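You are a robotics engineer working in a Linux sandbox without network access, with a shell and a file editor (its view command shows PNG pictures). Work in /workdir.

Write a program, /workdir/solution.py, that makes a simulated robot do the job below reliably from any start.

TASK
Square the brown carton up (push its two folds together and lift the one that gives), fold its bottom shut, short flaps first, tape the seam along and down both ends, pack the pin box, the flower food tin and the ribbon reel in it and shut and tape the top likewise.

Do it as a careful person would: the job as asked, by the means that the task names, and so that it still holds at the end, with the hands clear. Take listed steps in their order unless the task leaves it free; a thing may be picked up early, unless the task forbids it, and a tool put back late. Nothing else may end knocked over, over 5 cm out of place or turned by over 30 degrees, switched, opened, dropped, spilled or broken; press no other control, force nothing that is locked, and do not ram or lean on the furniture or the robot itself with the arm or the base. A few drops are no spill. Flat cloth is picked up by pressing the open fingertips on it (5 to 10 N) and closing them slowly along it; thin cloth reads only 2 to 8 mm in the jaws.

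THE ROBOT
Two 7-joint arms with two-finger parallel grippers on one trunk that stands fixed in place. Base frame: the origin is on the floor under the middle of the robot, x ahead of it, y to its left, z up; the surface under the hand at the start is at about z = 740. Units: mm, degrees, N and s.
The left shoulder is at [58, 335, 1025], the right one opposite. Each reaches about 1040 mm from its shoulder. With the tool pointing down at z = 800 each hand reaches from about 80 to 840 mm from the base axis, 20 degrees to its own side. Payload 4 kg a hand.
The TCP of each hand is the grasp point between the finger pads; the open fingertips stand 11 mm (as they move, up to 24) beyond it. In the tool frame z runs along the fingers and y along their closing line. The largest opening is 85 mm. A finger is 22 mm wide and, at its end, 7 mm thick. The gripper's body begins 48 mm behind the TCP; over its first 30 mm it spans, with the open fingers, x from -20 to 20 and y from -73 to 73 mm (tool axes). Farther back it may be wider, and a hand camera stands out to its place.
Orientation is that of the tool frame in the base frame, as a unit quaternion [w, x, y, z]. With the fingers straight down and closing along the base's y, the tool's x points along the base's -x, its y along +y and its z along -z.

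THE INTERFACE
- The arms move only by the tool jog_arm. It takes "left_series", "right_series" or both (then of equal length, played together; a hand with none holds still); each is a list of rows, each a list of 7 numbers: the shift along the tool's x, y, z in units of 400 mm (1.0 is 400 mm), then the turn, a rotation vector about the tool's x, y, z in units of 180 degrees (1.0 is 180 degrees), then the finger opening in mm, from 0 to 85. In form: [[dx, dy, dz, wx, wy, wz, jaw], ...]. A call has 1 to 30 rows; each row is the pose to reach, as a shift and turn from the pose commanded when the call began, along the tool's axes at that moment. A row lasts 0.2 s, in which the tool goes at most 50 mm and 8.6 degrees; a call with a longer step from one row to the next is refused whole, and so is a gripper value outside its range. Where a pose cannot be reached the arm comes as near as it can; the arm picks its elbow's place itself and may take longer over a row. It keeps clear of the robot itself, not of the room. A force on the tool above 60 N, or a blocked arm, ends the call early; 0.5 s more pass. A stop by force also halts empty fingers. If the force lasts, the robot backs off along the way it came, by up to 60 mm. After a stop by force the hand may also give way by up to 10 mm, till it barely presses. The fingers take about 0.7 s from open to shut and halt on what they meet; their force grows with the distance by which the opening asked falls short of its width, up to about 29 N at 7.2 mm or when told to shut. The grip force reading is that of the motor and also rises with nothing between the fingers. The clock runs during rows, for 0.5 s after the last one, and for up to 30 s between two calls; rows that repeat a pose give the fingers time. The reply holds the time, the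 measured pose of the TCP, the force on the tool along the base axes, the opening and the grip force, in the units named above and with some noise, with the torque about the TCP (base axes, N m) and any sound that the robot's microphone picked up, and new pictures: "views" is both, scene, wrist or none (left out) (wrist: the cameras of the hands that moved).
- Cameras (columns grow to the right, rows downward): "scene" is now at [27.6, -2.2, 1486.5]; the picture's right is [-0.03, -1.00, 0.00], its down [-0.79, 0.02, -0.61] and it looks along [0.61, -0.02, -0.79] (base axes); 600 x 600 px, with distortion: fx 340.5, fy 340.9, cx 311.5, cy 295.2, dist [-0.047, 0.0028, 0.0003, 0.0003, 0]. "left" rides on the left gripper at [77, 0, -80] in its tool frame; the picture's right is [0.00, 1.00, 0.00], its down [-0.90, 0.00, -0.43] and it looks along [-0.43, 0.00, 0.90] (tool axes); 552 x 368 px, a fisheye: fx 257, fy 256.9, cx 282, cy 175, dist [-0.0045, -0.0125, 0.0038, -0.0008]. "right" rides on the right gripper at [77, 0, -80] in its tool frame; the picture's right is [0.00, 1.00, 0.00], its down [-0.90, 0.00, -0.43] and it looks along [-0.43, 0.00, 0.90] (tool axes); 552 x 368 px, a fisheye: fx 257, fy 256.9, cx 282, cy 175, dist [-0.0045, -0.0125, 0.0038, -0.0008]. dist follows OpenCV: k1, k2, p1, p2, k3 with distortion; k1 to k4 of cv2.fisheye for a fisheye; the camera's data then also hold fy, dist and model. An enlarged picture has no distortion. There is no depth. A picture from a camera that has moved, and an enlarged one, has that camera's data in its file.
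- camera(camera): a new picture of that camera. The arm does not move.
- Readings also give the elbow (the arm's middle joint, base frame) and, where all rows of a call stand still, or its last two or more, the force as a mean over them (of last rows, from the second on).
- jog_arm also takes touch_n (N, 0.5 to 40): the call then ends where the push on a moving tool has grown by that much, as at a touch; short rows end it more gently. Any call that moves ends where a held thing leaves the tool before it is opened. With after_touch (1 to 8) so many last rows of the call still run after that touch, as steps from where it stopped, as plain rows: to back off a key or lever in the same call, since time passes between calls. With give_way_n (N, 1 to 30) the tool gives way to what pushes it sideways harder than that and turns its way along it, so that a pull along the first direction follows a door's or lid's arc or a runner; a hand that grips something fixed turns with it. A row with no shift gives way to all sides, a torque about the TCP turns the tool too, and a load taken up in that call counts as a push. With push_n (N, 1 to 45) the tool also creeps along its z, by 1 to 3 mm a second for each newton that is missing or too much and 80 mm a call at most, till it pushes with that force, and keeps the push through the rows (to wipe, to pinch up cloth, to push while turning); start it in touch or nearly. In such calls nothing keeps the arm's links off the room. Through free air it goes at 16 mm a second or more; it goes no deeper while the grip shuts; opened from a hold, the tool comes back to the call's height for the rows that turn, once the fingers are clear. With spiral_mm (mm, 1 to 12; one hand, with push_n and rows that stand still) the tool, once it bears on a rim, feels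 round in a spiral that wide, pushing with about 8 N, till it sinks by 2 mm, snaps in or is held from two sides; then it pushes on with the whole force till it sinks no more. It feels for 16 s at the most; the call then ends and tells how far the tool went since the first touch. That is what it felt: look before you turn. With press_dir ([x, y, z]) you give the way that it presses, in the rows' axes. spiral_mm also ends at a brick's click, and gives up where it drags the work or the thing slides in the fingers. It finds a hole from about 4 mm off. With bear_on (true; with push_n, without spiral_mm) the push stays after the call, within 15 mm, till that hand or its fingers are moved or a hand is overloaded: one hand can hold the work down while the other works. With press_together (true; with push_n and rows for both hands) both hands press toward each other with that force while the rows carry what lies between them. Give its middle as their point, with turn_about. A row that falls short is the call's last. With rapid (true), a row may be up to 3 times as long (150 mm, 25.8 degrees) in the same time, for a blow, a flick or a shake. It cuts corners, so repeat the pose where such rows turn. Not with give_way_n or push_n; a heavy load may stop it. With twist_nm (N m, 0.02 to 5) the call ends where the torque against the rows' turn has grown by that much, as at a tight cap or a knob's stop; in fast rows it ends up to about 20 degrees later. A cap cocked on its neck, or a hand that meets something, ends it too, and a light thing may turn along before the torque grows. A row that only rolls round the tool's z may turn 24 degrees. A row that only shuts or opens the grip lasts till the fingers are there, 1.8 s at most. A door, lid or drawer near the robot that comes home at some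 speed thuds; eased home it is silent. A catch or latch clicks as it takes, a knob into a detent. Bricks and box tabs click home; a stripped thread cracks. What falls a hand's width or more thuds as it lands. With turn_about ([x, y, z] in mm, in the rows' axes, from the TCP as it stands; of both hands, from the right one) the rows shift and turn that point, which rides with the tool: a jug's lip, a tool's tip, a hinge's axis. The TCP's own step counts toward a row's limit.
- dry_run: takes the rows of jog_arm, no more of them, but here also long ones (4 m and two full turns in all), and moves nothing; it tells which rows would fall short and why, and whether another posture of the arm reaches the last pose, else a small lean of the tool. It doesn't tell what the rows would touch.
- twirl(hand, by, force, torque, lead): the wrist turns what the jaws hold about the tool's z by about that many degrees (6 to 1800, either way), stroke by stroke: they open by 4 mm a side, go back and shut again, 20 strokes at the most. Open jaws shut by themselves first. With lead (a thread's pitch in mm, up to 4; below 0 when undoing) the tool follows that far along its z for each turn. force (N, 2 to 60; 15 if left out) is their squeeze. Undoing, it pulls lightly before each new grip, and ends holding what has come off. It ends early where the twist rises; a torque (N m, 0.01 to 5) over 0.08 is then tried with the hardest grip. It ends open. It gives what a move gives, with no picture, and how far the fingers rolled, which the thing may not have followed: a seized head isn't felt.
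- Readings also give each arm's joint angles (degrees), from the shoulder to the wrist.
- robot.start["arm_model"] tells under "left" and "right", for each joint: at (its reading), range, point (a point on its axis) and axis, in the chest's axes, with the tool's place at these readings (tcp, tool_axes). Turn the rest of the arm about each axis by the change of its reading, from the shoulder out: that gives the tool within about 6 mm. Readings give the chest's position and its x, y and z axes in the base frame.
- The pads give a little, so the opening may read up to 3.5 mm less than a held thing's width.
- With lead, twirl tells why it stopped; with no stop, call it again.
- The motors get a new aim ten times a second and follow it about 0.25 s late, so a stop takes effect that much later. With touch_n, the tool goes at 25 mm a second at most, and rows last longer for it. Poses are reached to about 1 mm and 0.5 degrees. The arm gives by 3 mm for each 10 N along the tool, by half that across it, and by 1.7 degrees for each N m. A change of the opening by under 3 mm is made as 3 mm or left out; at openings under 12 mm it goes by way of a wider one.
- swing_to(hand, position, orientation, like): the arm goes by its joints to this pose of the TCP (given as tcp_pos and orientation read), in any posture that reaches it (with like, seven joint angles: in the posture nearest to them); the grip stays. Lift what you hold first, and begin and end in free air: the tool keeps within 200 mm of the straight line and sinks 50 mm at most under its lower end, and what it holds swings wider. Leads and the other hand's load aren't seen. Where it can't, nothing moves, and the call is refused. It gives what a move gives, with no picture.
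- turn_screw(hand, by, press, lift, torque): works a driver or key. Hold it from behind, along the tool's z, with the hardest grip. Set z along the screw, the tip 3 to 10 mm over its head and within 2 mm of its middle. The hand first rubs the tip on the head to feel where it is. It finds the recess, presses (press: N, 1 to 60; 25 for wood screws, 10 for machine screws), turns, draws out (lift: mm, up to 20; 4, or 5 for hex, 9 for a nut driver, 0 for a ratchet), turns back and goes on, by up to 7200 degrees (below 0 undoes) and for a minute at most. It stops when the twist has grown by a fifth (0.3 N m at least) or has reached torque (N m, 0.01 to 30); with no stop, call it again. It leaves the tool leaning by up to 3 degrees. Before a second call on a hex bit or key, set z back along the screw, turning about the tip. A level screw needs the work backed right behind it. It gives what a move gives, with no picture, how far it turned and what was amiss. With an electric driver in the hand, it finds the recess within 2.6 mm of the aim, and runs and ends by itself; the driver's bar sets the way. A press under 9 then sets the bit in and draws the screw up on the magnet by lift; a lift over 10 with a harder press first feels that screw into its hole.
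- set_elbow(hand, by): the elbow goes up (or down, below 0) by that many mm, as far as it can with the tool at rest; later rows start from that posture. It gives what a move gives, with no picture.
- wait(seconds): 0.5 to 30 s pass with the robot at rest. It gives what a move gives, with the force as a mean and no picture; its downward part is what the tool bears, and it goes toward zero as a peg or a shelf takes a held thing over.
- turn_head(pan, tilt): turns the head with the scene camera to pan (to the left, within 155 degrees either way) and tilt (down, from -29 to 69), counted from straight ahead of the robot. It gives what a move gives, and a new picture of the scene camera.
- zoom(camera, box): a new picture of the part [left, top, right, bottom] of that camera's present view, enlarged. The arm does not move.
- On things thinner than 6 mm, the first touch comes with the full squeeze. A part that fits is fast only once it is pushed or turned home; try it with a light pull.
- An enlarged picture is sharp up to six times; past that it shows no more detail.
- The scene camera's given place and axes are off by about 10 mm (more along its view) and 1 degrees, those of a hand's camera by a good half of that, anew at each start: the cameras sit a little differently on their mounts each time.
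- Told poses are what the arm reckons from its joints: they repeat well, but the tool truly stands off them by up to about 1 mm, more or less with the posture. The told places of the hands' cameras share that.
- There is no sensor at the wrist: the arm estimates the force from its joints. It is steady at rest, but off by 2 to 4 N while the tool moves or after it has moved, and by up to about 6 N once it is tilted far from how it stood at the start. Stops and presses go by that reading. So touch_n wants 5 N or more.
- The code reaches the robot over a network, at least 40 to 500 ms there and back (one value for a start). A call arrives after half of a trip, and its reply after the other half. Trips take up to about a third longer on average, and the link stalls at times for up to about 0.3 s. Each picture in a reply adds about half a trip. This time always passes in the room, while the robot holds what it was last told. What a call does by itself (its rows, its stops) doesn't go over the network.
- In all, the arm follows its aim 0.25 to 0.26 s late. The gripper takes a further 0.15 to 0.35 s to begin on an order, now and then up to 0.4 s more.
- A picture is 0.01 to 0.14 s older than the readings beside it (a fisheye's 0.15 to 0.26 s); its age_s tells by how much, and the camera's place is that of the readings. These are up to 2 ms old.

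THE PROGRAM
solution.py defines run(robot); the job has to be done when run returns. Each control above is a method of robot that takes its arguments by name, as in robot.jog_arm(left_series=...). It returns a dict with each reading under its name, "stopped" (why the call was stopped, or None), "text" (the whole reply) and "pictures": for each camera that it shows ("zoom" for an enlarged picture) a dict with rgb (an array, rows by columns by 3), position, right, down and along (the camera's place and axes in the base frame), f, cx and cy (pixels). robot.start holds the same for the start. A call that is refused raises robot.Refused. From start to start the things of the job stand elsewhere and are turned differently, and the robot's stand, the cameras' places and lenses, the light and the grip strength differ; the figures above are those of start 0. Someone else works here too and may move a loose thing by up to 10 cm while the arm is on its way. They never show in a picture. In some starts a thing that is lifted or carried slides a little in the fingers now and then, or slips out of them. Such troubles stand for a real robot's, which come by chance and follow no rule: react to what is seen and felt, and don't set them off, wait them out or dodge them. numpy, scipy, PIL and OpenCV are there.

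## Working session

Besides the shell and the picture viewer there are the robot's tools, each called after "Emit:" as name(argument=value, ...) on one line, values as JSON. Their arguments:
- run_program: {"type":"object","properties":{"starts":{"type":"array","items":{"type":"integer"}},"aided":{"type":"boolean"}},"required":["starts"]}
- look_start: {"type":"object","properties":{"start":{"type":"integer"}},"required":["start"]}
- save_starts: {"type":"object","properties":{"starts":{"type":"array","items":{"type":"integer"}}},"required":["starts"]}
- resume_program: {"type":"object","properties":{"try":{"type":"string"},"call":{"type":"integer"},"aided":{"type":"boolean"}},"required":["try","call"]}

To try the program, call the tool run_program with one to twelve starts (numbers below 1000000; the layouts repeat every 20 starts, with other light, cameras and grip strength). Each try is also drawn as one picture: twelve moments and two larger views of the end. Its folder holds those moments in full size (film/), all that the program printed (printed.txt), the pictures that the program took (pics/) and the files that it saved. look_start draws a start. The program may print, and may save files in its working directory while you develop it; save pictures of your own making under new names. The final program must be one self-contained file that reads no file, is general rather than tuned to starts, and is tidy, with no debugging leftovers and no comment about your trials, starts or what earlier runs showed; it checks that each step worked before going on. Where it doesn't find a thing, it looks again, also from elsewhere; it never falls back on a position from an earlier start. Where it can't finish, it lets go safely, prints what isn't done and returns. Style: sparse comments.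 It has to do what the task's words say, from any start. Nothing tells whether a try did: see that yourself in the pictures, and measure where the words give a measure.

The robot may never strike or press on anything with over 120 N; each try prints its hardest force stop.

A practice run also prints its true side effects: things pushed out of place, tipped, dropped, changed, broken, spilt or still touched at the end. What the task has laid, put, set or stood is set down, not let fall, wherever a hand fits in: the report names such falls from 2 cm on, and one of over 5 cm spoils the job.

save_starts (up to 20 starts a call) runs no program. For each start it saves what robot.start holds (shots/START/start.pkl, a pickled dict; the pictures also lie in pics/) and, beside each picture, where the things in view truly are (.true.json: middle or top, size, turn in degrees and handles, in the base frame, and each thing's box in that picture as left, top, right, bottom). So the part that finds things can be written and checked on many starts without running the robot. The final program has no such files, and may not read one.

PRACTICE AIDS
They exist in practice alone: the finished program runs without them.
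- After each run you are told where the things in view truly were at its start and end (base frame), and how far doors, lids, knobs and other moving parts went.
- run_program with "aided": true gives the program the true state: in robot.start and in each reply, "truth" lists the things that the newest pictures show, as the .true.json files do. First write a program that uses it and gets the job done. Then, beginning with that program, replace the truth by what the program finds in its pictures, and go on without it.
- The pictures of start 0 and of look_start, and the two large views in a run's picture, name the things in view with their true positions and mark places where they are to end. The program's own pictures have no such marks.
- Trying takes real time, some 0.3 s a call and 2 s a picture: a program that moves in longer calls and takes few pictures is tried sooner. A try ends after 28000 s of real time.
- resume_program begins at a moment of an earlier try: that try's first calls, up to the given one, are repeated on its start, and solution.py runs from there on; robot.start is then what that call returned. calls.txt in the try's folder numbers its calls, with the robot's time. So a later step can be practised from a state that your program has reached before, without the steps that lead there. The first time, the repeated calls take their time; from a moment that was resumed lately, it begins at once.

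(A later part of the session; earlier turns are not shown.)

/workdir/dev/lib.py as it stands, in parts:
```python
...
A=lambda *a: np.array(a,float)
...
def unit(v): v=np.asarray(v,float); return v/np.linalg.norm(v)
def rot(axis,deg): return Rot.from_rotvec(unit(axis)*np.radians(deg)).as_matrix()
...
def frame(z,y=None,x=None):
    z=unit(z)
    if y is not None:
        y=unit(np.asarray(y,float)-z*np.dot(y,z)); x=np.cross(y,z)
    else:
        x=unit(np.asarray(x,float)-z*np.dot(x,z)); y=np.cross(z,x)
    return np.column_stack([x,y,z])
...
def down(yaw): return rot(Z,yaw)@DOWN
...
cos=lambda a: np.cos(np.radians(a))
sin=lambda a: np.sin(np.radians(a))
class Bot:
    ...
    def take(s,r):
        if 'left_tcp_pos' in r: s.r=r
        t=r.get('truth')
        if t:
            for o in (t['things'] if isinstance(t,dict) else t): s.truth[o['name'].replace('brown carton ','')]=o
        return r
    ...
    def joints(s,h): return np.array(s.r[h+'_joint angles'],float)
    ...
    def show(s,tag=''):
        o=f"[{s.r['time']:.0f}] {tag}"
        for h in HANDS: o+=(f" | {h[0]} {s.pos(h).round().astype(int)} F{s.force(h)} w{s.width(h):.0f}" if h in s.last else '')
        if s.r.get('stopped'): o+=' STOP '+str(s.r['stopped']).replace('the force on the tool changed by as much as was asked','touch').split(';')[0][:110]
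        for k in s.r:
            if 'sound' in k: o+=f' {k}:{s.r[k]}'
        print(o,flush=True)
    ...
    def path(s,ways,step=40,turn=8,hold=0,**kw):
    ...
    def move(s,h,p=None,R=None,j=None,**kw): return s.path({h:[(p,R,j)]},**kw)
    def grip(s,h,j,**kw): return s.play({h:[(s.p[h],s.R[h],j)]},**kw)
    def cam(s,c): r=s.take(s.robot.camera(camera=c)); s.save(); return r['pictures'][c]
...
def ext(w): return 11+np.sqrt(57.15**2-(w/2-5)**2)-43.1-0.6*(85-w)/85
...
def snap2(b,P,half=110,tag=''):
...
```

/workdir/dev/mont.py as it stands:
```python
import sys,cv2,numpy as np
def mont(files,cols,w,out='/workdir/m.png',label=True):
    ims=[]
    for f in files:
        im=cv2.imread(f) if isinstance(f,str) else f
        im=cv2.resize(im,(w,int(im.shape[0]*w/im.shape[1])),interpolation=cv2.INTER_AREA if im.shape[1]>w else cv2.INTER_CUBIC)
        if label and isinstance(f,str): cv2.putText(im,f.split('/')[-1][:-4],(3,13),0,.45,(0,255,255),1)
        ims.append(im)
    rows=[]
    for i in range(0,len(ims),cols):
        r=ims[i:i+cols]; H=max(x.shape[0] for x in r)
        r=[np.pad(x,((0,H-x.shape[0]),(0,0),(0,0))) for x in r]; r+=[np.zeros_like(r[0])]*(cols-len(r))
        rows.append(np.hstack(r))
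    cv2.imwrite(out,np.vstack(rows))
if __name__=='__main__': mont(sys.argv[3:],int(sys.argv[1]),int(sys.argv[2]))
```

Emit:
resume_program(try="017_start2", call=59, aided=true)

```text
start 2: the program ran to its end; ended at 161 s after 20 calls; force stops 0; side effects: none; picture: runs/018_start2/film.png
truly, at the start (base frame, mm): brown carton middle [565.0, -100.0, 742.0], turned -99.0 degrees; pin box middle [639.0, 122.0, 754.0], turned 135.0 degrees; brown carton inside top [521.0, -94.0, 813.0], turned -99.0 degrees; flower food tin middle [490.0, 107.0, 760.0], turned -126.0 degrees; ribbon reel middle [401.0, 127.0, 755.0], turned 130.0 degrees; brown carton left bottom flap middle [488.0, -58.0, 748.0], turned to 0.0 degrees (shut 90.0, open 0.0); brown carton back bottom flap middle [459.0, -226.0, 751.0], turned to 0.0 degrees (shut 90.0, open 0.0); brown carton back wall middle [544.0, -239.0, 751.0], turned to 178.0 degrees (shut 90.0, open 0.0); brown carton left wall middle [570.0, -70.0, 748.0], turned to 2.0 degrees (shut 90.0, open 0.0); brown carton front bottom flap middle [480.0, -87.0, 742.0], turned to 0.0 degrees (shut 90.0, open 0.0); brown carton back top flap middle [630.0, -251.0, 751.0], turned to 0.0 degrees (shut 90.0, open 0.0); brown carton left top flap middle [651.0, -83.0, 748.0], turned to 0.0 degrees (shut 90.0, open 0.0); red tape gun middle [536.0, -480.0, 769.0], turned 8.0 degrees; brown carton front top flap middle [650.0, -113.0, 742.0], turned to 0.0 degrees (shut 90.0, open 0.0); carton leaflet middle [836.0, -218.0, 873.0], turned -86.0 degrees
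truly, at the end (base frame, mm): brown carton middle [424.0, -127.0, 861.0], turned -89.0 degrees; pin box middle [639.0, 122.0, 754.0], turned 135.0 degrees; brown carton inside top [496.0, -126.0, 906.0], turned -89.0 degrees; flower food tin middle [490.0, 107.0, 760.0], turned -126.0 degrees; ribbon reel middle [401.0, 127.0, 755.0], turned 130.0 degrees; brown carton left bottom flap middle [494.0, -59.0, 922.0], turned to 67.4 degrees (shut 90.0, open 0.0); brown carton right bottom flap middle [498.0, -197.0, 921.0], turned to 68.5 degrees (shut 90.0, open 0.0); brown carton right wall middle [497.0, -230.0, 861.0], turned to 88.0 degrees (shut 90.0, open 0.0); brown carton left wall middle [495.0, -26.0, 861.0], turned to 88.0 degrees (shut 90.0, open 0.0); brown carton front bottom flap middle [424.0, -127.0, 948.0], turned to 0.1 degrees (shut 90.0, open 0.0); brown carton back bottom flap middle [568.0, -129.0, 948.0], turned to 0.0 degrees (shut 90.0, open 0.0); brown carton back wall middle [568.0, -129.0, 861.0], turned to 92.0 degrees (shut 90.0, open 0.0); brown carton right top flap middle [497.0, -230.0, 779.0], turned to -0.0 degrees (shut 90.0, open 0.0); brown carton left top flap middle [495.0, -26.0, 779.0], turned to 0.0 degrees (shut 90.0, open 0.0); brown carton front top flap middle [425.0, -127.0, 775.0], turned to 0.7 degrees (shut 90.0, open 0.0); brown carton back top flap middle [567.0, -129.0, 775.0], turned to 0.4 degrees (shut 90.0, open 0.0)
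truly, parts that move: brown carton left bottom flap turns from 90 (shut) to 0 (open) degrees: 0 at the start, 0 to 123.5 on the way, 67.4 at the end; brown carton back bottom flap turns from 90 (shut) to 0 (open) degrees: 0 at the start, 0 to 0 on the way, 0 at the end; brown carton back wall turns from 90 (shut) to 0 (open) degrees: 178 at the start, 89.8 to 178 on the way, 92 at the end; brown carton left wall turns from 90 (shut) to 0 (open) degrees: 2 at the start, 2 to 90.2 on the way, 88 at the end; brown carton front bottom flap turns from 90 (shut) to 0 (open) degrees: 0 at the start, 0 to 0.1 on the way, 0.1 at the end; brown carton back top flap turns from 90 (shut) to 0 (open) degrees: 0 at the start, -0.1 to 0.4 on the way, 0.4 at the end; brown carton left top flap turns from 90 (shut) to 0 (open) degrees: 0 at the start, 0 to 0 on the way, 0 at the end; brown carton front top flap turns from 90 (shut) to 0 (open) degrees: 0 at the start, 0 to 1.1 on the way, 0.7 at the end
      lw=88 lbf=0 rbf=0 fbf=0 bbf=0 ltf=0 rtf=0 btf=0 O[ 494 -128  861] u[   2 -100    0] h[   0    0 -100]
[129]  | l [492  20 976] F[ 0.4  0.1 -1.3] w0 | r [ 497 -275  977] F[ 0.  -0.5  1.2] w0
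[133] 45 | l [494 -43 969] F[1.3 4.4 1.4] w0 | r [ 497 -213  970] F[ 0.9 -6.3  1.6] w0
      lw=88 lbf=41 rbf=41 fbf=0 bbf=0 ltf=0 rtf=0 ftf=0 btf=0 O[ 495 -127  861] u[   1 -100    0] h[   0    0 -100]
[136] 0 | l [492  -5 976] F[ 0.  -2.1 -0.8] w0 | r [ 497 -250  976] F[0.1 0.  0.2] w0
      lw=88 lbf=19 rbf=19 fbf=0 bbf=0 ltf=0 rtf=0 ftf=0 btf=0 O[ 495 -127  861] u[   2 -100    0] h[   0    0 -100]
[142] 90 | l [495 -64 941] F[2.1 3.7 5.6] w0 | r [ 497 -192  941] F[ 0.7 -3.4  5.5] w0
      lw=88 lbf=82 rbf=83 fbf=0 bbf=0 ltf=0 rtf=0 ftf=0 btf=0 O[ 495 -126  861] u[   1 -100    0] h[   0    0 -100]
[146] 20 | l [493 -28 977] F[ 1.2 -2.7 -1.7] w0 | r [ 497 -228  977] F[-0.5  1.3  0.5] w0
      lw=88 lbf=42 rbf=43 fbf=0 bbf=0 ltf=0 rtf=0 ftf=1 btf=0 O[ 495 -126  861] u[   1 -100    0] h[   0    0 -100]
[152] 120 | l [494 -63 924] F[ 3.2 -3.4  5.3] w0 | r [ 496 -193  923] F[ 0.2 -0.6  6. ] w0
      lw=88 lbf=109 rbf=111 fbf=0 bbf=0 ltf=0 rtf=0 ftf=1 btf=0 O[ 495 -126  861] u[   1 -100    0] h[   0    0 -100]
[154] 135 | l [494 -59 916] F[ 2.  -4.5  3.7] w0 | r [ 496 -197  915] F[0.  1.8 5.1] w0
      lw=88 lbf=123 rbf=125 fbf=0 bbf=0 ltf=0 rtf=0 ftf=1 btf=0 O[ 494 -126  861] u[   1 -100    0] h[   0    0 -100]
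[160] 40 | l [494 -45 969] F[ 0.5 -2.5 -1.7] w0 | r [ 496 -210  969] F[0.2 0.3 2. ] w0
      lw=88 lbf=67 rbf=68 fbf=0 bbf=0 ltf=0 rtf=0 ftf=0 btf=0 O[ 495 -126  861] u[   1 -100    0] h[   0    0 -100]
```

```bash
cd /workdir; tail -1 runs/018_start2/calls.txt; cat >> dev/lib.py <<'E'
def touch(R,w,P,n):
    return P+n*(11*abs(n@R[:,0])+(w/2+7)*abs(n@R[:,1]))-R[:,2]*ext(w),R,w
SIDE={'left':-1,'right':1}
E
cat > solution.py <<'E'
import sys,time; sys.path.insert(0,'/workdir/dev')
from lib import *
def run(robot):
    b=Bot(robot); P=A(500,-130,880)
    O,R0=snap2(b,P,130); u,h,d=R0.T
    def pose(s,g,off=0,lam=35):
        f=Z*cos(g)+s*d*sin(g)*-1; n=s*d*cos(g)+Z*sin(g); r=56
        R=frame(-Z*cos(lam)-s*u*sin(lam),x=s*u)
        return touch(R,0,O+s*d*70+Z*51+f*r+n*(3.5+off),n)
    def go(l,**kw): b.path({k:[pose(s,*w) for w in l] for k,s in SIDE.items()},**kw)
    b.path({k:[(pose(s,0,20)[0]+Z*45+s*u*60,pose(s,0)[1]),(pose(s,0,20)[0]+Z*45,),pose(s,0,20)] for k,s in SIDE.items()}); b.show(); snap2(b,P,130)
    go([(0,),(5,),(10,),(15,)],step=4,hold=2); b.show(15); snap2(b,P,130)
    go([(20,),(25,),(30,)],step=4,hold=2); b.show(30); snap2(b,P,130)
    go([(g,) for g in range(35,61,5)],step=5,hold=2); b.show(60); snap2(b,P,130)
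    go([(g,) for g in range(65,96,5)],step=5,hold=2); b.show(95); snap2(b,P,130)
    b.take(robot.wait(seconds=20)); b.show(); snap2(b,P,130)
    go([(g,) for g in range(95,30,-5)],step=6,hold=2); b.show(30)
    b.path({k:[(b.p[k]+Z*70+s*u*120,)] for k,s in SIDE.items()}); snap2(b,P,130)
E
```

```text
79 161.2 s zoom
```

Emit:
resume_program(try="018_start2", call=79, aided=true)

```text
start 2: the program ran to its end; ended at 206 s after 17 calls; force stops 0; side effects: none; picture: runs/019_start2/film.png
truly, at the start (base frame, mm): brown carton middle [565.0, -100.0, 742.0], turned -99.0 degrees; pin box middle [639.0, 122.0, 754.0], turned 135.0 degrees; brown carton inside top [521.0, -94.0, 813.0], turned -99.0 degrees; flower food tin middle [490.0, 107.0, 760.0], turned -126.0 degrees; ribbon reel middle [401.0, 127.0, 755.0], turned 130.0 degrees; brown carton left bottom flap middle [488.0, -58.0, 748.0], turned to 0.0 degrees (shut 90.0, open 0.0); brown carton back bottom flap middle [459.0, -226.0, 751.0], turned to 0.0 degrees (shut 90.0, open 0.0); brown carton back wall middle [544.0, -239.0, 751.0], turned to 178.0 degrees (shut 90.0, open 0.0); brown carton left wall middle [570.0, -70.0, 748.0], turned to 2.0 degrees (shut 90.0, open 0.0); brown carton front bottom flap middle [480.0, -87.0, 742.0], turned to 0.0 degrees (shut 90.0, open 0.0); brown carton back top flap middle [630.0, -251.0, 751.0], turned to 0.0 degrees (shut 90.0, open 0.0); brown carton left top flap middle [651.0, -83.0, 748.0], turned to 0.0 degrees (shut 90.0, open 0.0); red tape gun middle [536.0, -480.0, 769.0], turned 8.0 degrees; brown carton front top flap middle [650.0, -113.0, 742.0], turned to 0.0 degrees (shut 90.0, open 0.0); carton leaflet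 middle [836.0, -218.0, 873.0], turned -86.0 degrees
truly, at the end (base frame, mm): brown carton middle [411.0, -99.0, 861.0], turned -118.0 degrees; pin box middle [639.0, 122.0, 754.0], turned 135.0 degrees; brown carton inside top [474.0, -133.0, 906.0], turned -118.0 degrees; flower food tin middle [490.0, 107.0, 760.0], turned -126.0 degrees; ribbon reel middle [401.0, 127.0, 755.0], turned 130.0 degrees; brown carton back bottom flap middle [534.0, -171.0, 948.0], turned to 1.5 degrees (shut 90.0, open 0.0); brown carton front bottom flap middle [411.0, -100.0, 948.0], turned to 1.3 degrees (shut 90.0, open 0.0); brown carton right bottom flap middle [441.0, -196.0, 921.0], turned to 68.3 degrees (shut 90.0, open 0.0); brown carton left bottom flap middle [505.0, -74.0, 922.0], turned to 67.4 degrees (shut 90.0, open 0.0); brown carton back wall middle [535.0, -171.0, 861.0], turned to 91.8 degrees (shut 90.0, open 0.0); brown carton right wall middle [425.0, -225.0, 861.0], turned to 88.2 degrees (shut 90.0, open 0.0); brown carton left wall middle [521.0, -46.0, 861.0], turned to 88.2 degrees (shut 90.0, open 0.0); brown carton back top flap middle [538.0, -173.0, 775.0], turned to -5.4 degrees (shut 90.0, open 0.0); brown carton front top flap middle [414.0, -101.0, 775.0], turned to 6.0 degrees (shut 90.0, open 0.0); brown carton right top flap middle [425.0, -225.0, 779.0], turned to 0.0 degrees (shut 90.0, open 0.0); brown carton left top flap middle [522.0, -46.0, 779.0], turned to 0.0 degrees (shut 90.0, open 0.0)
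truly, parts that move: brown carton left bottom flap turns from 90 (shut) to 0 (open) degrees: 0 at the start, 0 to 123.5 on the way, 67.4 at the end; brown carton back bottom flap turns from 90 (shut) to 0 (open) degrees: 0 at the start, 0 to 8 on the way, 1.5 at the end; brown carton back wall turns from 90 (shut) to 0 (open) degrees: 178 at the start, 90 to 178 on the way, 91.8 at the end; brown carton left wall turns from 90 (shut) to 0 (open) degrees: 2 at the start, 2 to 90 on the way, 88.2 at the end; brown carton front bottom flap turns from 90 (shut) to 0 (open) degrees: 0 at the start, 0 to 8.1 on the way, 1.3 at the end; brown carton back top flap turns from 90 (shut) to 0 (open) degrees: 0 at the start, -7.4 to 0.4 on the way, -5.4 at the end; brown carton left top flap turns from 90 (shut) to 0 (open) degrees: 0 at the start, 0 to 0 on the way, 0 at the end; brown carton front top flap turns from 90 (shut) to 0 (open) degrees: 0 at the start, 0 to 10.3 on the way, 6 at the end
      lw=88 lbf=67 rbf=68 fbf=0 bbf=0 ltf=0 rtf=0 ftf=0 btf=0 O[ 495 -126  861] u[   1 -100    0] h[   0    0 -100]
[165]  | l [ 395 -113  989] F[-0.1 -2.3  0.3] w0 | r [ 597 -138  988] F[ 0.  -0.1  0. ] w0
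      lw=88 lbf=67 rbf=68 fbf=0 bbf=0 ltf=0 rtf=0 ftf=0 btf=0 O[ 495 -126  861] u[   1 -100    0] h[   0    0 -100]
[168] 15 | l [ 418 -115  989] F[-13.5   0.9  -0.5] w0 | r [ 571 -143  990] F[14.7 -2.3 -0.1] w0
      lw=89 lbf=67 rbf=68 fbf=7 bbf=7 ltf=0 rtf=0 ftf=0 btf=0 O[ 496 -131  862] u[  -4 -100    0] h[   2    0 -100]
[171] 30 | l [ 423 -117  989] F[-26.9   2.6   4.8] w0 | r [ 574 -148  989] F[26.6 -3.   0.7] w0
      lw=89 lbf=68 rbf=68 fbf=8 bbf=8 ltf=0 rtf=0 ftf=1 btf=0 O[ 498 -134  862] u[  -6 -100    0] h[   1    0 -100]
  ! stops so far: 1 // stopped in row 12 (left hand): the arm was blocked (hand on something outside); the commanded pose is now the measured one
[175] 60 | l [ 419 -117  984] F[-1.2 -1.5 -2.6] w0 | r [ 570 -150  988] F[ 2.3 -0.6  0.3] w0 STOP stopped in row 12 (left hand): the arm was blocked (hand on something outside)
      lw=89 lbf=68 rbf=68 fbf=7 bbf=7 ltf=0 rtf=0 ftf=0 btf=0 O[ 494 -135  861] u[  -7 -100    0] h[   0    0 -100]
  ! stops so far: 2 // stopped in row 16 (left hand): the arm was blocked (hand on something outside); the commanded pose is now the measured one
[180] 95 | l [ 417 -115  976] F[-2.4  1.3 -2.4] w0 | r [ 570 -153  980] F[ 3.4 -2.   0.8] w0 STOP stopped in row 16 (left hand): the arm was blocked (hand on something outside)
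      lw=89 lbf=68 rbf=69 fbf=8 bbf=7 ltf=0 rtf=0 ftf=1 btf=-1 O[ 494 -137  863] u[  -9 -100    0] h[   1    0 -100]
[201]  | l [ 417 -116  976] F[-2.4  0.1 -2.5] w0 | r [ 570 -154  980] F[ 2.6 -1.4  1. ] w0
      lw=89 lbf=69 rbf=69 fbf=8 bbf=7 ltf=0 rtf=0 ftf=1 btf=-1 O[ 494 -137  863] u[  -9 -100    0] h[   1    0 -100]
  ! stops so far: 3 // stopped in row 11 (left hand): the arm was blocked (hand on something outside); the commanded pose is now the measured one
[204] 30 | l [ 397 -113  975] F[ 0.5 -0.1  3.3] w0 | r [ 550 -156  975] F[ 2.4 -4.1  7.3] w0 STOP stopped in row 11 (left hand): the arm was blocked (hand on something outside)
  ! stops so far: 3
      lw=88 lbf=67 rbf=68 fbf=1 bbf=1 ltf=0 rtf=0 ftf=6 btf=-5 O[ 474 -133  861] u[-47 -88   0] h[   0    0 -100]
```

```bash
cd /workdir; cat > solution.py <<'E'
import sys,time; sys.path.insert(0,'/workdir/dev')
from lib import *
def run(robot):
    b=Bot(robot); P=A(500,-130,880)
    O,R0=snap2(b,P,130); u,h,d=R0.T
    def pose(s,g,off=0):
        lam=np.interp(g,[100,150],[20,10])
        f=Z*cos(g)-s*u*sin(g); n=s*u*cos(g)+Z*sin(g); r=48
        R=frame(-Z*cos(lam)-s*u*sin(lam),x=s*u)
        return touch(R,0,O+s*u*100+Z*47+f*r+n*(3.5+off),n)
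    def go(l,**kw): b.path({k:[pose(s,*w) for w in l] for k,s in SIDE.items()},**kw)
    go([(50,10)])
    go([(g,) for g in range(50,126,5)],step=8,hold=2); b.show(125); snap2(b,P,130)
    b.take(robot.wait(seconds=20)); b.show()
    go([(g,) for g in range(125,50,-5)],step=10,hold=2); snap2(b,P,130,'rel')
    go([(g,) for g in range(50,146,5)],step=8,hold=2); b.show(145); snap2(b,P,130)
    go([(g,) for g in range(145,50,-5)],step=10,hold=2); snap2(b,P,130,'rel')
    go([(g,) for g in range(50,161,5)],step=8,hold=2); b.show(160); snap2(b,P,130)
    go([(g,) for g in range(160,50,-5)],step=10,hold=2)
    b.path({k:[(b.p[k]+Z*70+s*u*70,)] for k,s in SIDE.items()}); snap2(b,P,130,'rel')
E
```

```text
(no output)
```

Emit:
resume_program(try="018_start2", call=79, aided=true)

```text
start 2: the program ran to its end; ended at 219 s after 17 calls; force stops 0; side effects: none; picture: runs/020_start2/film.png
truly, at the start (base frame, mm): brown carton middle [565.0, -100.0, 742.0], turned -99.0 degrees; pin box middle [639.0, 122.0, 754.0], turned 135.0 degrees; brown carton inside top [521.0, -94.0, 813.0], turned -99.0 degrees; flower food tin middle [490.0, 107.0, 760.0], turned -126.0 degrees; ribbon reel middle [401.0, 127.0, 755.0], turned 130.0 degrees; brown carton left bottom flap middle [488.0, -58.0, 748.0], turned to 0.0 degrees (shut 90.0, open 0.0); brown carton back bottom flap middle [459.0, -226.0, 751.0], turned to 0.0 degrees (shut 90.0, open 0.0); brown carton back wall middle [544.0, -239.0, 751.0], turned to 178.0 degrees (shut 90.0, open 0.0); brown carton left wall middle [570.0, -70.0, 748.0], turned to 2.0 degrees (shut 90.0, open 0.0); brown carton front bottom flap middle [480.0, -87.0, 742.0], turned to 0.0 degrees (shut 90.0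, open 0.0); brown carton back top flap middle [630.0, -251.0, 751.0], turned to 0.0 degrees (shut 90.0, open 0.0); brown carton left top flap middle [651.0, -83.0, 748.0], turned to 0.0 degrees (shut 90.0, open 0.0); red tape gun middle [536.0, -480.0, 769.0], turned 8.0 degrees; brown carton front top flap middle [650.0, -113.0, 742.0], turned to 0.0 degrees (shut 90.0, open 0.0); carton leaflet middle [836.0, -218.0, 873.0], turned -86.0 degrees
truly, at the end (base frame, mm): brown carton middle [423.0, -126.0, 861.0], turned -89.0 degrees; pin box middle [639.0, 122.0, 754.0], turned 135.0 degrees; brown carton inside top [495.0, -125.0, 906.0], turned -89.0 degrees; flower food tin middle [490.0, 107.0, 760.0], turned -126.0 degrees; ribbon reel middle [401.0, 127.0, 755.0], turned 130.0 degrees; brown carton right bottom flap middle [497.0, -194.0, 910.0], turned to 86.8 degrees (shut 90.0, open 0.0); brown carton left bottom flap middle [492.0, -62.0, 910.0], turned to 87.5 degrees (shut 90.0, open 0.0); brown carton right wall middle [496.0, -230.0, 861.0], turned to 87.3 degrees (shut 90.0, open 0.0); brown carton back bottom flap middle [566.0, -130.0, 948.0], turned to 0.0 degrees (shut 90.0, open 0.0); brown carton left wall middle [493.0, -26.0, 861.0], turned to 87.3 degrees (shut 90.0, open 0.0); brown carton front bottom flap middle [423.0, -126.0, 948.0], turned to 0.1 degrees (shut 90.0, open 0.0); brown carton back wall middle [566.0, -130.0, 861.0], turned to 92.7 degrees (shut 90.0, open 0.0); brown carton right top flap middle [496.0, -230.0, 779.0], turned to -0.0 degrees (shut 90.0, open 0.0); brown carton left top flap middle [493.0, -26.0, 779.0], turned to 0.0 degrees (shut 90.0, open 0.0); brown carton back top flap middle [566.0, -130.0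, 775.0], turned to 0.7 degrees (shut 90.0, open 0.0); brown carton front top flap middle [423.0, -126.0, 775.0], turned to 0.8 degrees (shut 90.0, open 0.0)
truly, parts that move: brown carton left bottom flap turns from 90 (shut) to 0 (open) degrees: 0 at the start, 0 to 155.2 on the way, 87.5 at the end; brown carton back bottom flap turns from 90 (shut) to 0 (open) degrees: 0 at the start, 0 to 0 on the way, 0 at the end; brown carton back wall turns from 90 (shut) to 0 (open) degrees: 178 at the start, 92 to 178 on the way, 92.7 at the end; brown carton left wall turns from 90 (shut) to 0 (open) degrees: 2 at the start, 2 to 88 on the way, 87.3 at the end; brown carton front bottom flap turns from 90 (shut) to 0 (open) degrees: 0 at the start, 0 to 0.1 on the way, 0.1 at the end; brown carton back top flap turns from 90 (shut) to 0 (open) degrees: 0 at the start, 0 to 0.7 on the way, 0.7 at the end; brown carton left top flap turns from 90 (shut) to 0 (open) degrees: 0 at the start, 0 to 0 on the way, 0 at the end; brown carton front top flap turns from 90 (shut) to 0 (open) degrees: 0 at the start, 0 to 1 on the way, 0.8 at the end
state /workdir/runs/019_start2/state_161.2.pkl
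      lw=88 lbf=67 rbf=68 fbf=0 bbf=0 ltf=0 rtf=0 ftf=0 btf=0 O[ 495 -126  861] u[   1 -100    0] h[   0    0 -100]
[168] 125 | l [495 -68 915] F[ 0.9 -1.2  2.5] w0 | r [ 496 -186  914] F[0.6 0.2 4.9] w0
      lw=88 lbf=119 rbf=119 fbf=0 bbf=0 ltf=0 rtf=0 ftf=0 btf=0 O[ 495 -126  861] u[   1 -100    0] h[   0    0 -100]
[189]  | l [495 -68 915] F[ 1.  -1.3  2.2] w0 | r [ 496 -186  914] F[0.8 0.2 4.5] w0
    rel  lw=87 lbf=70 rbf=69 fbf=0 bbf=0 ltf=0 rtf=0 ftf=0 btf=0 O[ 495 -126  861] u[   2 -100    0] h[   0    0 -100]
[199] 145 | l [494 -62 902] F[ 0.2 -3.1  4.1] w0 | r [ 496 -192  902] F[0.3 1.3 4. ] w0
      lw=87 lbf=138 rbf=138 fbf=0 bbf=0 ltf=0 rtf=0 ftf=1 btf=0 O[ 495 -125  861] u[   1 -100    0] h[   0    0 -100]
    rel  lw=87 lbf=78 rbf=77 fbf=0 bbf=0 ltf=0 rtf=0 ftf=0 btf=0 O[ 494 -125  861] u[   2 -100    0] h[   0    0 -100]
[211] 160 | l [494 -53 893] F[-0.2 -3.5  2.2] w0 | r [ 497 -200  892] F[0.5 0.7 4.3] w0
      lw=87 lbf=155 rbf=153 fbf=0 bbf=0 ltf=0 rtf=0 ftf=0 btf=0 O[ 494 -125  861] u[   2 -100    0] h[   0    0 -100]
    rel  lw=87 lbf=87 rbf=86 fbf=0 bbf=0 ltf=0 rtf=0 ftf=0 btf=0 O[ 494 -125  861] u[   1 -100    0] h[   0    0 -100]
```

```bash
cd /workdir; tail -1 runs/020_start2/calls.txt; cat > solution.py <<'E'
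import sys,time; sys.path.insert(0,'/workdir/dev')
from lib import *
def run(robot):
    b=Bot(robot); P=A(500,-130,880)
    O,R0=snap2(b,P,130); u,h,d=R0.T
    def pose(s,g,off=0,lam=35):
        f=Z*cos(g)+s*d*sin(g)*-1; n=s*d*cos(g)+Z*sin(g); r=56
        R=frame(-Z*cos(lam)-s*u*sin(lam),x=s*u)
        return touch(R,0,O+s*d*70+Z*51+f*r+n*(3.5+off)-s*u*(6*sin(g)),n)
    def go(l,**kw): b.path({k:[pose(s,*w) for w in l] for k,s in SIDE.items()},**kw)
    b.path({k:[(pose(s,0,20)[0]+Z*45+s*u*60,pose(s,0)[1]),(pose(s,0,20)[0]+Z*45,),pose(s,0,20)] for k,s in SIDE.items()}); b.show()
    go([(g,) for g in range(0,31,5)],step=5,hold=2); b.show(30); snap2(b,P,130)
    go([(g,) for g in range(35,61,5)],step=5,hold=2); b.show(60); snap2(b,P,130)
    go([(g,) for g in range(65,91,5)],step=5,hold=2); b.show(90); snap2(b,P,130)
    go([(g,) for g in range(95,101,5)],step=5,hold=2); b.show(100); snap2(b,P,130)
    go([(g,) for g in range(95,30,-5)],step=6,hold=2); b.show(30)
    b.path({k:[(b.p[k]+Z*70+s*u*120,)] for k,s in SIDE.items()}); snap2(b,P,130)
E
```

```text
96 218.5 s zoom
```

Emit:
resume_program(try="020_start2", call=96, aided=true)

```text
start 2: the program ran to its end; ended at 241 s after 14 calls; force stops 0; side effects: none; picture: runs/021_start2/film.png
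truly, at the start (base frame, mm): brown carton middle [565.0, -100.0, 742.0], turned -99.0 degrees; pin box middle [639.0, 122.0, 754.0], turned 135.0 degrees; brown carton inside top [521.0, -94.0, 813.0], turned -99.0 degrees; flower food tin middle [490.0, 107.0, 760.0], turned -126.0 degrees; ribbon reel middle [401.0, 127.0, 755.0], turned 130.0 degrees; brown carton left bottom flap middle [488.0, -58.0, 748.0], turned to 0.0 degrees (shut 90.0, open 0.0); brown carton back bottom flap middle [459.0, -226.0, 751.0], turned to 0.0 degrees (shut 90.0, open 0.0); brown carton back wall middle [544.0, -239.0, 751.0], turned to 178.0 degrees (shut 90.0, open 0.0); brown carton left wall middle [570.0, -70.0, 748.0], turned to 2.0 degrees (shut 90.0, open 0.0); brown carton front bottom flap middle [480.0, -87.0, 742.0], turned to 0.0 degrees (shut 90.0, open 0.0); brown carton back top flap middle [630.0, -251.0, 751.0], turned to 0.0 degrees (shut 90.0, open 0.0); brown carton left top flap middle [651.0, -83.0, 748.0], turned to 0.0 degrees (shut 90.0, open 0.0); red tape gun middle [536.0, -480.0, 769.0], turned 8.0 degrees; brown carton front top flap middle [650.0, -113.0, 742.0], turned to 0.0 degrees (shut 90.0, open 0.0); carton leaflet middle [836.0, -218.0, 873.0], turned -86.0 degrees
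truly, at the end (base frame, mm): brown carton middle [416.0, -125.0, 861.0], turned -94.0 degrees; pin box middle [639.0, 122.0, 754.0], turned 135.0 degrees; flower food tin middle [490.0, 107.0, 760.0], turned -126.0 degrees; ribbon reel middle [401.0, 127.0, 755.0], turned 130.0 degrees; brown carton left bottom flap middle [493.0, -62.0, 910.0], turned to 87.9 degrees (shut 90.0, open 0.0); brown carton right bottom flap middle [482.0, -194.0, 910.0], turned to 87.9 degrees (shut 90.0, open 0.0); brown carton back bottom flap middle [532.0, -129.0, 936.0], turned to 48.8 degrees (shut 90.0, open 0.0); brown carton front bottom flap middle [442.0, -127.0, 936.0], turned to 49.0 degrees (shut 90.0, open 0.0); brown carton left wall middle [494.0, -27.0, 861.0], turned to 91.4 degrees (shut 90.0, open 0.0); brown carton right wall middle [481.0, -230.0, 861.0], turned to 91.4 degrees (shut 90.0, open 0.0); brown carton back wall middle [559.0, -131.0, 861.0], turned to 88.6 degrees (shut 90.0, open 0.0); brown carton left top flap middle [494.0, -27.0, 779.0], turned to 0.0 degrees (shut 90.0, open 0.0); brown carton right top flap middle [481.0, -230.0, 779.0], turned to -0.0 degrees (shut 90.0, open 0.0); brown carton back top flap middle [559.0, -131.0, 775.0], turned to -0.5 degrees (shut 90.0, open 0.0); brown carton front top flap middle [417.0, -125.0, 775.0], turned to 2.0 degrees (shut 90.0, open 0.0); red tape gun middle [536.0, -480.0, 769.0], turned 8.0 degrees
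truly, parts that move: brown carton left bottom flap turns from 90 (shut) to 0 (open) degrees: 0 at the start, 0 to 155.2 on the way, 87.9 at the end; brown carton back bottom flap turns from 90 (shut) to 0 (open) degrees: 0 at the start, 0 to 90.3 on the way, 48.8 at the end; brown carton back wall turns from 90 (shut) to 0 (open) degrees: 178 at the start, 88.1 to 178 on the way, 88.6 at the end; brown carton left wall turns from 90 (shut) to 0 (open) degrees: 2 at the start, 2 to 91.9 on the way, 91.4 at the end; brown carton front bottom flap turns from 90 (shut) to 0 (open) degrees: 0 at the start, 0 to 90.3 on the way, 49 at the end; brown carton back top flap turns from 90 (shut) to 0 (open) degrees: 0 at the start, -0.6 to 0.7 on the way, -0.5 at the end; brown carton left top flap turns from 90 (shut) to 0 (open) degrees: 0 at the start, 0 to 0 on the way, 0 at the end; brown carton front top flap turns from 90 (shut) to 0 (open) degrees: 0 at the start, 0 to 2.2 on the way, 2 at the end
      lw=87 lbf=87 rbf=86 fbf=0 bbf=0 ltf=0 rtf=0 ftf=0 btf=0 O[ 494 -125  861] u[   1 -100    0] h[   0    0 -100]
[222]  | l [ 394 -112  988] F[ 0.8 -0.9  0.2] w0 | r [ 596 -138  987] F[-0.8 -1.3 -0.9] w0
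[225] 30 | l [ 437 -116  986] F[-7.  -0.8 -1.8] w0 | r [ 552 -137  987] F[ 7.  -0.7 -0.4] w0
      lw=91 lbf=87 rbf=87 fbf=28 bbf=23 ltf=0 rtf=0 ftf=0 btf=0 O[ 492 -130  862] u[  -6 -100    0] h[   1    0 -100]
[229] 60 | l [ 463 -118  972] F[-5.6 -2.   2.9] w0 | r [ 526 -135  972] F[ 6.  -1.5  2.7] w0
      lw=91 lbf=88 rbf=88 fbf=56 bbf=48 ltf=0 rtf=0 ftf=1 btf=0 O[ 488 -131  861] u[  -7 -100    0] h[   0    0 -100]
[233] 90 | l [ 480 -119  944] F[-2.  -3.7  3.6] w0 | r [ 511 -134  944] F[ 2.1 -1.1  6.4] w0
      lw=91 lbf=89 rbf=89 fbf=85 bbf=85 ltf=0 rtf=0 ftf=2 btf=0 O[ 487 -130  861] u[  -7 -100    0] h[   0    0 -100]
[235] 100 | l [ 481 -119  939] F[-0.7 -2.3  7.7] w0 | r [ 511 -134  940] F[ 2.3 -2.4 12.4] w0
      lw=91 lbf=90 rbf=90 fbf=90 bbf=90 ltf=0 rtf=0 ftf=1 btf=0 O[ 487 -130  861] u[  -7 -100    0] h[   0    0 -100]
[239] 30 | l [ 446 -116  986] F[ 2.9 -1.  -2.8] w0 | r [ 544 -136  984] F[-0.4  0.1 -1. ] w0
      lw=91 lbf=87 rbf=87 fbf=49 bbf=48 ltf=0 rtf=0 ftf=2 btf=0 O[ 487 -129  861] u[  -6 -100    0] h[   0    0 -100]
```

```bash
cd /workdir; tail -1 runs/021_start2/calls.txt; python dev/mont.py 3 480 runs/003_start0/pics/002_zoom.png runs/003_start0/pics/004_zoom.png runs/003_start0/pics/006_zoom.png runs/004_start0/pics/008_zoom.png runs/004_start0/pics/010_zoom.png runs/004_start0/pics/012_zoom.png; grep -l -i "gun" runs/*/solution.py
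```

```text
110 240.8 s zoom
```

View /workdir/m.png

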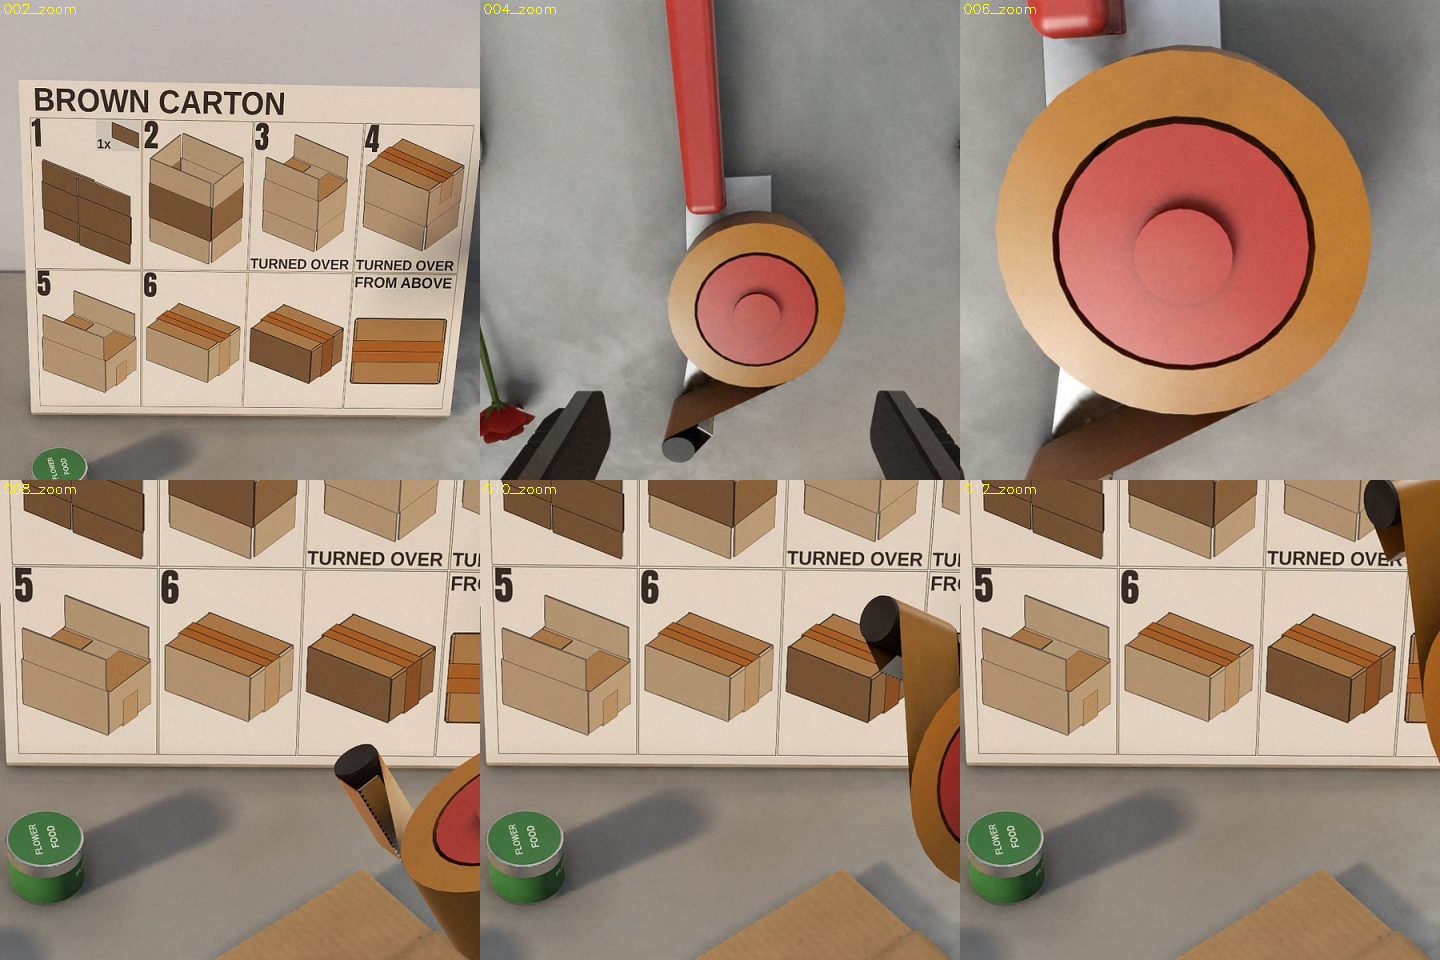

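```bash
cd /workdir; cat > dev/steps.py <<'E'
from lib import *
T=740.
def stand(b,P,tag=''):
    O,R=snap2(b,P,130,tag); s=R[:,0]*A(1,1,0); s=unit(s*(-1 if s[0]>0 else 1))
    return O,s
def yaw_of(v): return np.degrees(np.arctan2(v[1],v[0]))
def spin(b,hand,p,yaw,j=None):
    """way points to tool-down at this yaw, going round the way that joint 7 allows"""
    now=yaw_of(-(b.R[hand][:,0]) if abs(b.R[hand][2,0])<.9 else np.cross(Z,b.R[hand][:,1]))
    now=(now+35)%360-35 if hand=='left' else (now-35)%-360+35
    n=int(abs(yaw-now)/90)+1
    return [(b.p[hand]+(p-b.p[hand])*k/n,down(now+(yaw-now)*k/n),j) for k in range(1,n+1)]
def turn(b,O,u,O1,yaw1):
    y0=yaw_of(u)
    def pose(t,dz=0,j=0):
        y=y0+(yaw1-y0)*t
        return O+(O1-O)*t+rot(Z,y)@X*101.8+Z*(118-8+dz),down(y-90),j
    b.path({'right':[(b.p['right']+Z*150,)],'left':[(b.p['left']+Z*150+Y*80,)]})
    b.path({'right':spin(b,'right',pose(0,60)[0],y0-90,40)+[pose(0,0,40)]}); b.grip('right',0); b.show('pinch')
    b.path({'right':[pose(t) for t in np.linspace(0,1,13)[1:]]},step=20); b.show('turned')
    b.grip('right',40); b.move('right',b.p['right']+Z*60)
def short_flaps(b,O,s,rim,top=160):
    def pose(k,g,off=0):
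        e=-SIDE[k]*s; lam=np.interp(g,[100,150],[15,10])
        f=Z*cos(g)-e*sin(g); n=e*cos(g)+Z*sin(g)
        return touch(frame(-Z*cos(lam)-e*sin(lam),x=e),0,A(*O[:2],rim)+e*100+f*48+n*(3.5+off),n)
    def go(l,**kw): b.path({k:[pose(k,*w) for w in l] for k in SIDE},**kw)
    ya=yaw_of(-s)
    b.path({k:spin(b,k,pose(k,0,25)[0]+Z*70,ya-(180 if k=='right' else 0),0) for k in SIDE})
    go([(0,20)]); b.show(); print(b.joints('left'),b.joints('right'))
    go([(g,) for g in range(0,top+1,8)],step=10,hold=3); b.show('short'); snap2(b,O,130)
    go([(g,) for g in range(top,60,-10)],step=12)
    b.path({k:[(b.p[k]+Z*80-SIDE[k]*s*50,)] for k in SIDE})
def long_flaps(b,O,s,rim):
    w=np.cross(Z,s)
    def pose(k,g,off=0):
        e=SIDE[k]*w; lam=42
        f=Z*cos(g)-e*sin(g); n=e*cos(g)+Z*sin(g)
        return touch(frame(-Z*cos(lam)-e*sin(lam),x=Z),0,A(*O[:2],rim+4)+e*70+f*np.interp(g,[0,90],[56,46])+n*(3.5+off),n)
    def go(l,**kw): b.path({k:[pose(k,*x) for x in l] for k in SIDE},**kw)
    b.path({k:[(b.p[k]+SIDE[k]*w*130,)] for k in SIDE})
    b.path({k:[(pose(k,0,40)[0]+Z*40,pose(k,0)[1]),pose(k,0,15)] for k in SIDE}); b.show()
    go([(g,) for g in range(0,31,5)],step=6); b.show(30)
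    go([(g,) for g in range(35,101,5)],step=6,hold=2); b.show('long'); snap2(b,O,130)
    go([(g,) for g in range(90,30,-10)],step=10)
    b.path({k:[(b.p[k]+Z*60+SIDE[k]*w*90,)] for k in SIDE})
def hold_pose(O,s,zt,dz,x=25):
    R=frame(-Z*cos(15)-s*sin(15),x=s)
    return touch(R,56,A(*O[:2],zt+dz)+s*x,Z)
def take_gun(b,c,yaw,ga=-48):
    a=rot(Z,yaw)@X; bb=np.cross(a,Z); P=A(c[0],c[1],768)+a*ga+bb*17
    b.path({'right':spin(b,'right',A(P[0],P[1],max(900,b.p['right'][2])),yaw-180,50)+[(P+Z*70,),(P,)]})
    b.grip('right',0); b.show('gun'); b.S['home']=(b.p['right'],b.R['right'])
    b.S['roller']=b.R['right'].T@(A(c[0],c[1],769)+a*141.5+bb*50.5-b.p['right'])
    b.move('right',P+Z*270,step=30); b.show('lifted')
def gun_pose(b,O,s,zt,x,z,al):
    a=-Z*cos(al)+s*sin(al); R=frame(-np.cross(Z,s),x=a)
    return A(*O[:2],zt+z)+s*x-R@b.S['roller'],R,0
E
cat > solution.py <<'E'
import sys,time; sys.path.insert(0,'/workdir/dev')
from steps import *
def run(robot):
    b=Bot(robot); P=A(500,-130,880)
    O,R0=snap2(b,P,130)
    O1=A(490,-110,O[2])
    turn(b,O,R0[:,0],O1,10)
    O,s=stand(b,P)
    short_flaps(b,O,s,908); O,s=stand(b,P)
    long_flaps(b,O,s,908); O,s=stand(b,P)
    b.S['O'],b.S['s']=O,s
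    take_gun(b,(536,-480),8)
    zt=915.5
    b.path({'left':[hold_pose(O,s,zt,75),hold_pose(O,s,zt,55)]})
    b.path({'left':[hold_pose(O,s,zt,-4)]},step=6,hold=3); b.show('hold'); stand(b,P)
    p,R,_=gun_pose(b,O,s,zt,-140,20,0); w=np.cross(Z,s)
    b.path({'right':[(p+w*220+Z*20,R),(p,R)]}); b.show(); print(b.joints('right'))
    b.cam('right'); b.cam('scene'); print(b.truth.get('red tape gun'))
E
```

```text
(no output)
```

Emit:
resume_program(try="017_start2", call=59, aided=true)

```text
start 2: the program ran to its end; ended at 190 s after 33 calls; force stops 0; side effects: sundries back bottom is still touched; sundries front bottom is still touched; tape gun is still touched; picture: runs/022_start2/film.png
truly, at the start (base frame, mm): brown carton middle [565.0, -100.0, 742.0], turned -99.0 degrees; pin box middle [639.0, 122.0, 754.0], turned 135.0 degrees; brown carton inside top [521.0, -94.0, 813.0], turned -99.0 degrees; flower food tin middle [490.0, 107.0, 760.0], turned -126.0 degrees; ribbon reel middle [401.0, 127.0, 755.0], turned 130.0 degrees; brown carton left bottom flap middle [488.0, -58.0, 748.0], turned to 0.0 degrees (shut 90.0, open 0.0); brown carton back bottom flap middle [459.0, -226.0, 751.0], turned to 0.0 degrees (shut 90.0, open 0.0); brown carton back wall middle [544.0, -239.0, 751.0], turned to 178.0 degrees (shut 90.0, open 0.0); brown carton left wall middle [570.0, -70.0, 748.0], turned to 2.0 degrees (shut 90.0, open 0.0); brown carton front bottom flap middle [480.0, -87.0, 742.0], turned to 0.0 degrees (shut 90.0, open 0.0); brown carton back top flap middle [630.0, -251.0, 751.0], turned to 0.0 degrees (shut 90.0, open 0.0); brown carton left top flap middle [651.0, -83.0, 748.0], turned to 0.0 degrees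 (shut 90.0, open 0.0); red tape gun middle [536.0, -480.0, 769.0], turned 8.0 degrees; brown carton front top flap middle [650.0, -113.0, 742.0], turned to 0.0 degrees (shut 90.0, open 0.0); carton leaflet middle [836.0, -218.0, 873.0], turned -86.0 degrees
truly, at the end (base frame, mm): brown carton middle [497.0, -184.0, 861.0], turned 9.0 degrees; pin box middle [639.0, 122.0, 754.0], turned 135.0 degrees; brown carton inside top [485.0, -113.0, 906.0], turned 9.0 degrees; flower food tin middle [490.0, 107.0, 760.0], turned -126.0 degrees; ribbon reel middle [401.0, 127.0, 755.0], turned 130.0 degrees; brown carton left bottom flap middle [421.0, -124.0, 909.0], turned to 89.3 degrees (shut 90.0, open 0.0); brown carton front bottom flap middle [491.0, -149.0, 917.0], turned to 82.8 degrees (shut 90.0, open 0.0); brown carton back bottom flap middle [481.0, -77.0, 916.0], turned to 84.2 degrees (shut 90.0, open 0.0); red tape gun middle [591.0, -433.0, 1031.0], turned 6.0 degrees; brown carton right bottom flap middle [551.0, -102.0, 909.0], turned to 89.4 degrees (shut 90.0, open 0.0); brown carton left wall middle [385.0, -130.0, 861.0], turned to 89.1 degrees (shut 90.0, open 0.0); brown carton back wall middle [475.0, -42.0, 861.0], turned to 90.9 degrees (shut 90.0, open 0.0); brown carton right wall middle [586.0, -96.0, 861.0], turned to 89.1 degrees (shut 90.0, open 0.0); brown carton left top flap middle [385.0, -130.0, 779.0], turned to 0.0 degrees (shut 90.0, open 0.0); brown carton front top flap middle [497.0, -183.0, 775.0], turned to 0.8 degrees (shut 90.0, open 0.0); brown carton back top flap middle [475.0, -42.0, 775.0], turned to 0.4 degrees (shut 90.0, open 0.0)
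truly, parts that move: brown carton left bottom flap turns from 90 (shut) to 0 (open) degrees: 0 at the start, 0 to 149.7 on the way, 89.3 at the end; brown carton back bottom flap turns from 90 (shut) to 0 (open) degrees: 0 at the start, 0 to 90.3 on the way, 84.2 at the end; brown carton back wall turns from 90 (shut) to 0 (open) degrees: 178 at the start, 90.2 to 178 on the way, 90.9 at the end; brown carton left wall turns from 90 (shut) to 0 (open) degrees: 2 at the start, 2 to 89.8 on the way, 89.1 at the end; brown carton front bottom flap turns from 90 (shut) to 0 (open) degrees: 0 at the start, 0 to 90.3 on the way, 82.8 at the end; brown carton back top flap turns from 90 (shut) to 0 (open) degrees: 0 at the start, -0.1 to 0.7 on the way, 0.4 at the end; brown carton left top flap turns from 90 (shut) to 0 (open) degrees: 0 at the start, 0 to 0 on the way, 0 at the end; brown carton front top flap turns from 90 (shut) to 0 (open) degrees: 0 at the start, 0 to 1.3 on the way, 0.8 at the end
ate /workdir/runs/018_start2/state_117.6.pkl
      lw=88 lbf=0 rbf=0 fbf=0 bbf=0 ltf=0 rtf=0 btf=0 O[ 494 -128  861] u[   2 -100    0] h[   0    0 -100]
[126] pinch | r [ 496 -230  972] F[-0.5 -0.7  0.3] w4
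[131] turned | r [591 -92 972] F[ 0.3 -2.5  1.1] w4
      lw=89 lbf=0 rbf=0 fbf=0 bbf=0 ltf=0 rtf=0 ftf=0 btf=0 O[ 490 -112  861] u[98 18  0] h[   0    0 -100]
  ! left hand out of reach, approached as far as the arm can: row 20 (row 20: the arm would meet the other arm; short by 13.0 mm and 4.0 degrees)
  ! right hand out of reach, approached as far as the arm can: row 2 (row 2: joint 6 at its end (1 is at the shoulder); short by 11.0 mm and 3.0 degrees)
[141]  | l [ 353 -137  980] F[0.6 0.5 0.8] w0 | r [627 -87 990] F[ 0.6 -1.1  1.1] w0
[ 43.7  38.8 -41.5  75.   40.9  77.   81. ] [ 21.4  64.4  -5.   10.1   1.7 117.6 -13.1]
[148] short | l [ 417 -124  892] F[ 4.2 -0.8  3.5] w0 | r [562 -98 892] F[-1.8 -0.2  2.3] w0
      lw=89 lbf=149 rbf=161 fbf=0 bbf=0 ltf=0 rtf=0 ftf=0 btf=0 O[ 483 -113  861] u[98 19  0] h[   0    0 -100]
  ! right hand out of reach, approached as far as the arm can: row 3 (row 3: the arm would meet the other arm; short by 16.0 mm and 0.0 degrees)
      lw=88 lbf=81 rbf=88 fbf=0 bbf=0 ltf=0 rtf=0 ftf=0 btf=0 O[ 484 -113  861] u[98 19  0] h[   0    0 -100]
[159]  | l [463  -3 986] F[ 2.5 -1.8 -1.1] w0 | r [ 506 -223  986] F[ 0.7 -0.4  2.7] w0
[161] 30 | l [472 -45 980] F[-2.9  6.5 -0.1] w0 | r [ 499 -182  982] F[ 1.  -8.   5.4] w0
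[165] long | l [478 -77 938] F[-0.2 -2.8  6.7] w0 | r [ 493 -150  939] F[ 0.9 -0.6  9.4] w0
      lw=89 lbf=90 rbf=90 fbf=90 bbf=90 ltf=0 rtf=0 ftf=1 btf=0 O[ 487 -113  861] u[99 16  0] h[   0    0 -100]
      lw=89 lbf=87 rbf=88 fbf=47 bbf=46 ltf=0 rtf=0 ftf=1 btf=0 O[ 486 -113  861] u[99 16  0] h[   0    0 -100]
[177] gun | r [ 491 -504  769] F[ 0.5 -2.   0.5] w22
[179] lifted | r [ 491 -504 1039] F[-0.1 -0.9 -3.6] w22
[186] hold | l [ 457 -120  940] F[ 1.8  0.3 10.7] w58
      lw=89 lbf=89 rbf=89 fbf=82 bbf=83 ltf=0 rtf=0 ftf=0 btf=0 O[ 486 -113  861] u[99 16  0] h[   0    0 -100]
  ! right hand out of reach, approached as far as the arm can: row 5 (row 5: joint 6 at its end (1 is at the shoulder); short by 21.0 mm and 8.0 degrees)
[189]  | r [ 544 -450 1066] F[ 0.  -0.3 -3.6] w22
[-26.8  47.5 -20.4  38.1   0.3 117.4  -0.3]
{'name': 'red tape gun', 'centre': [591.0, -433.0, 1031.0], 'size': [307.0, 125.0, 58.0], 'yaw': 6.0, 'tilt': 54, 'foot_top_z': [880.0, 1181.0], 'handles': [[528.0, -455.0, 1098.0]]}
```

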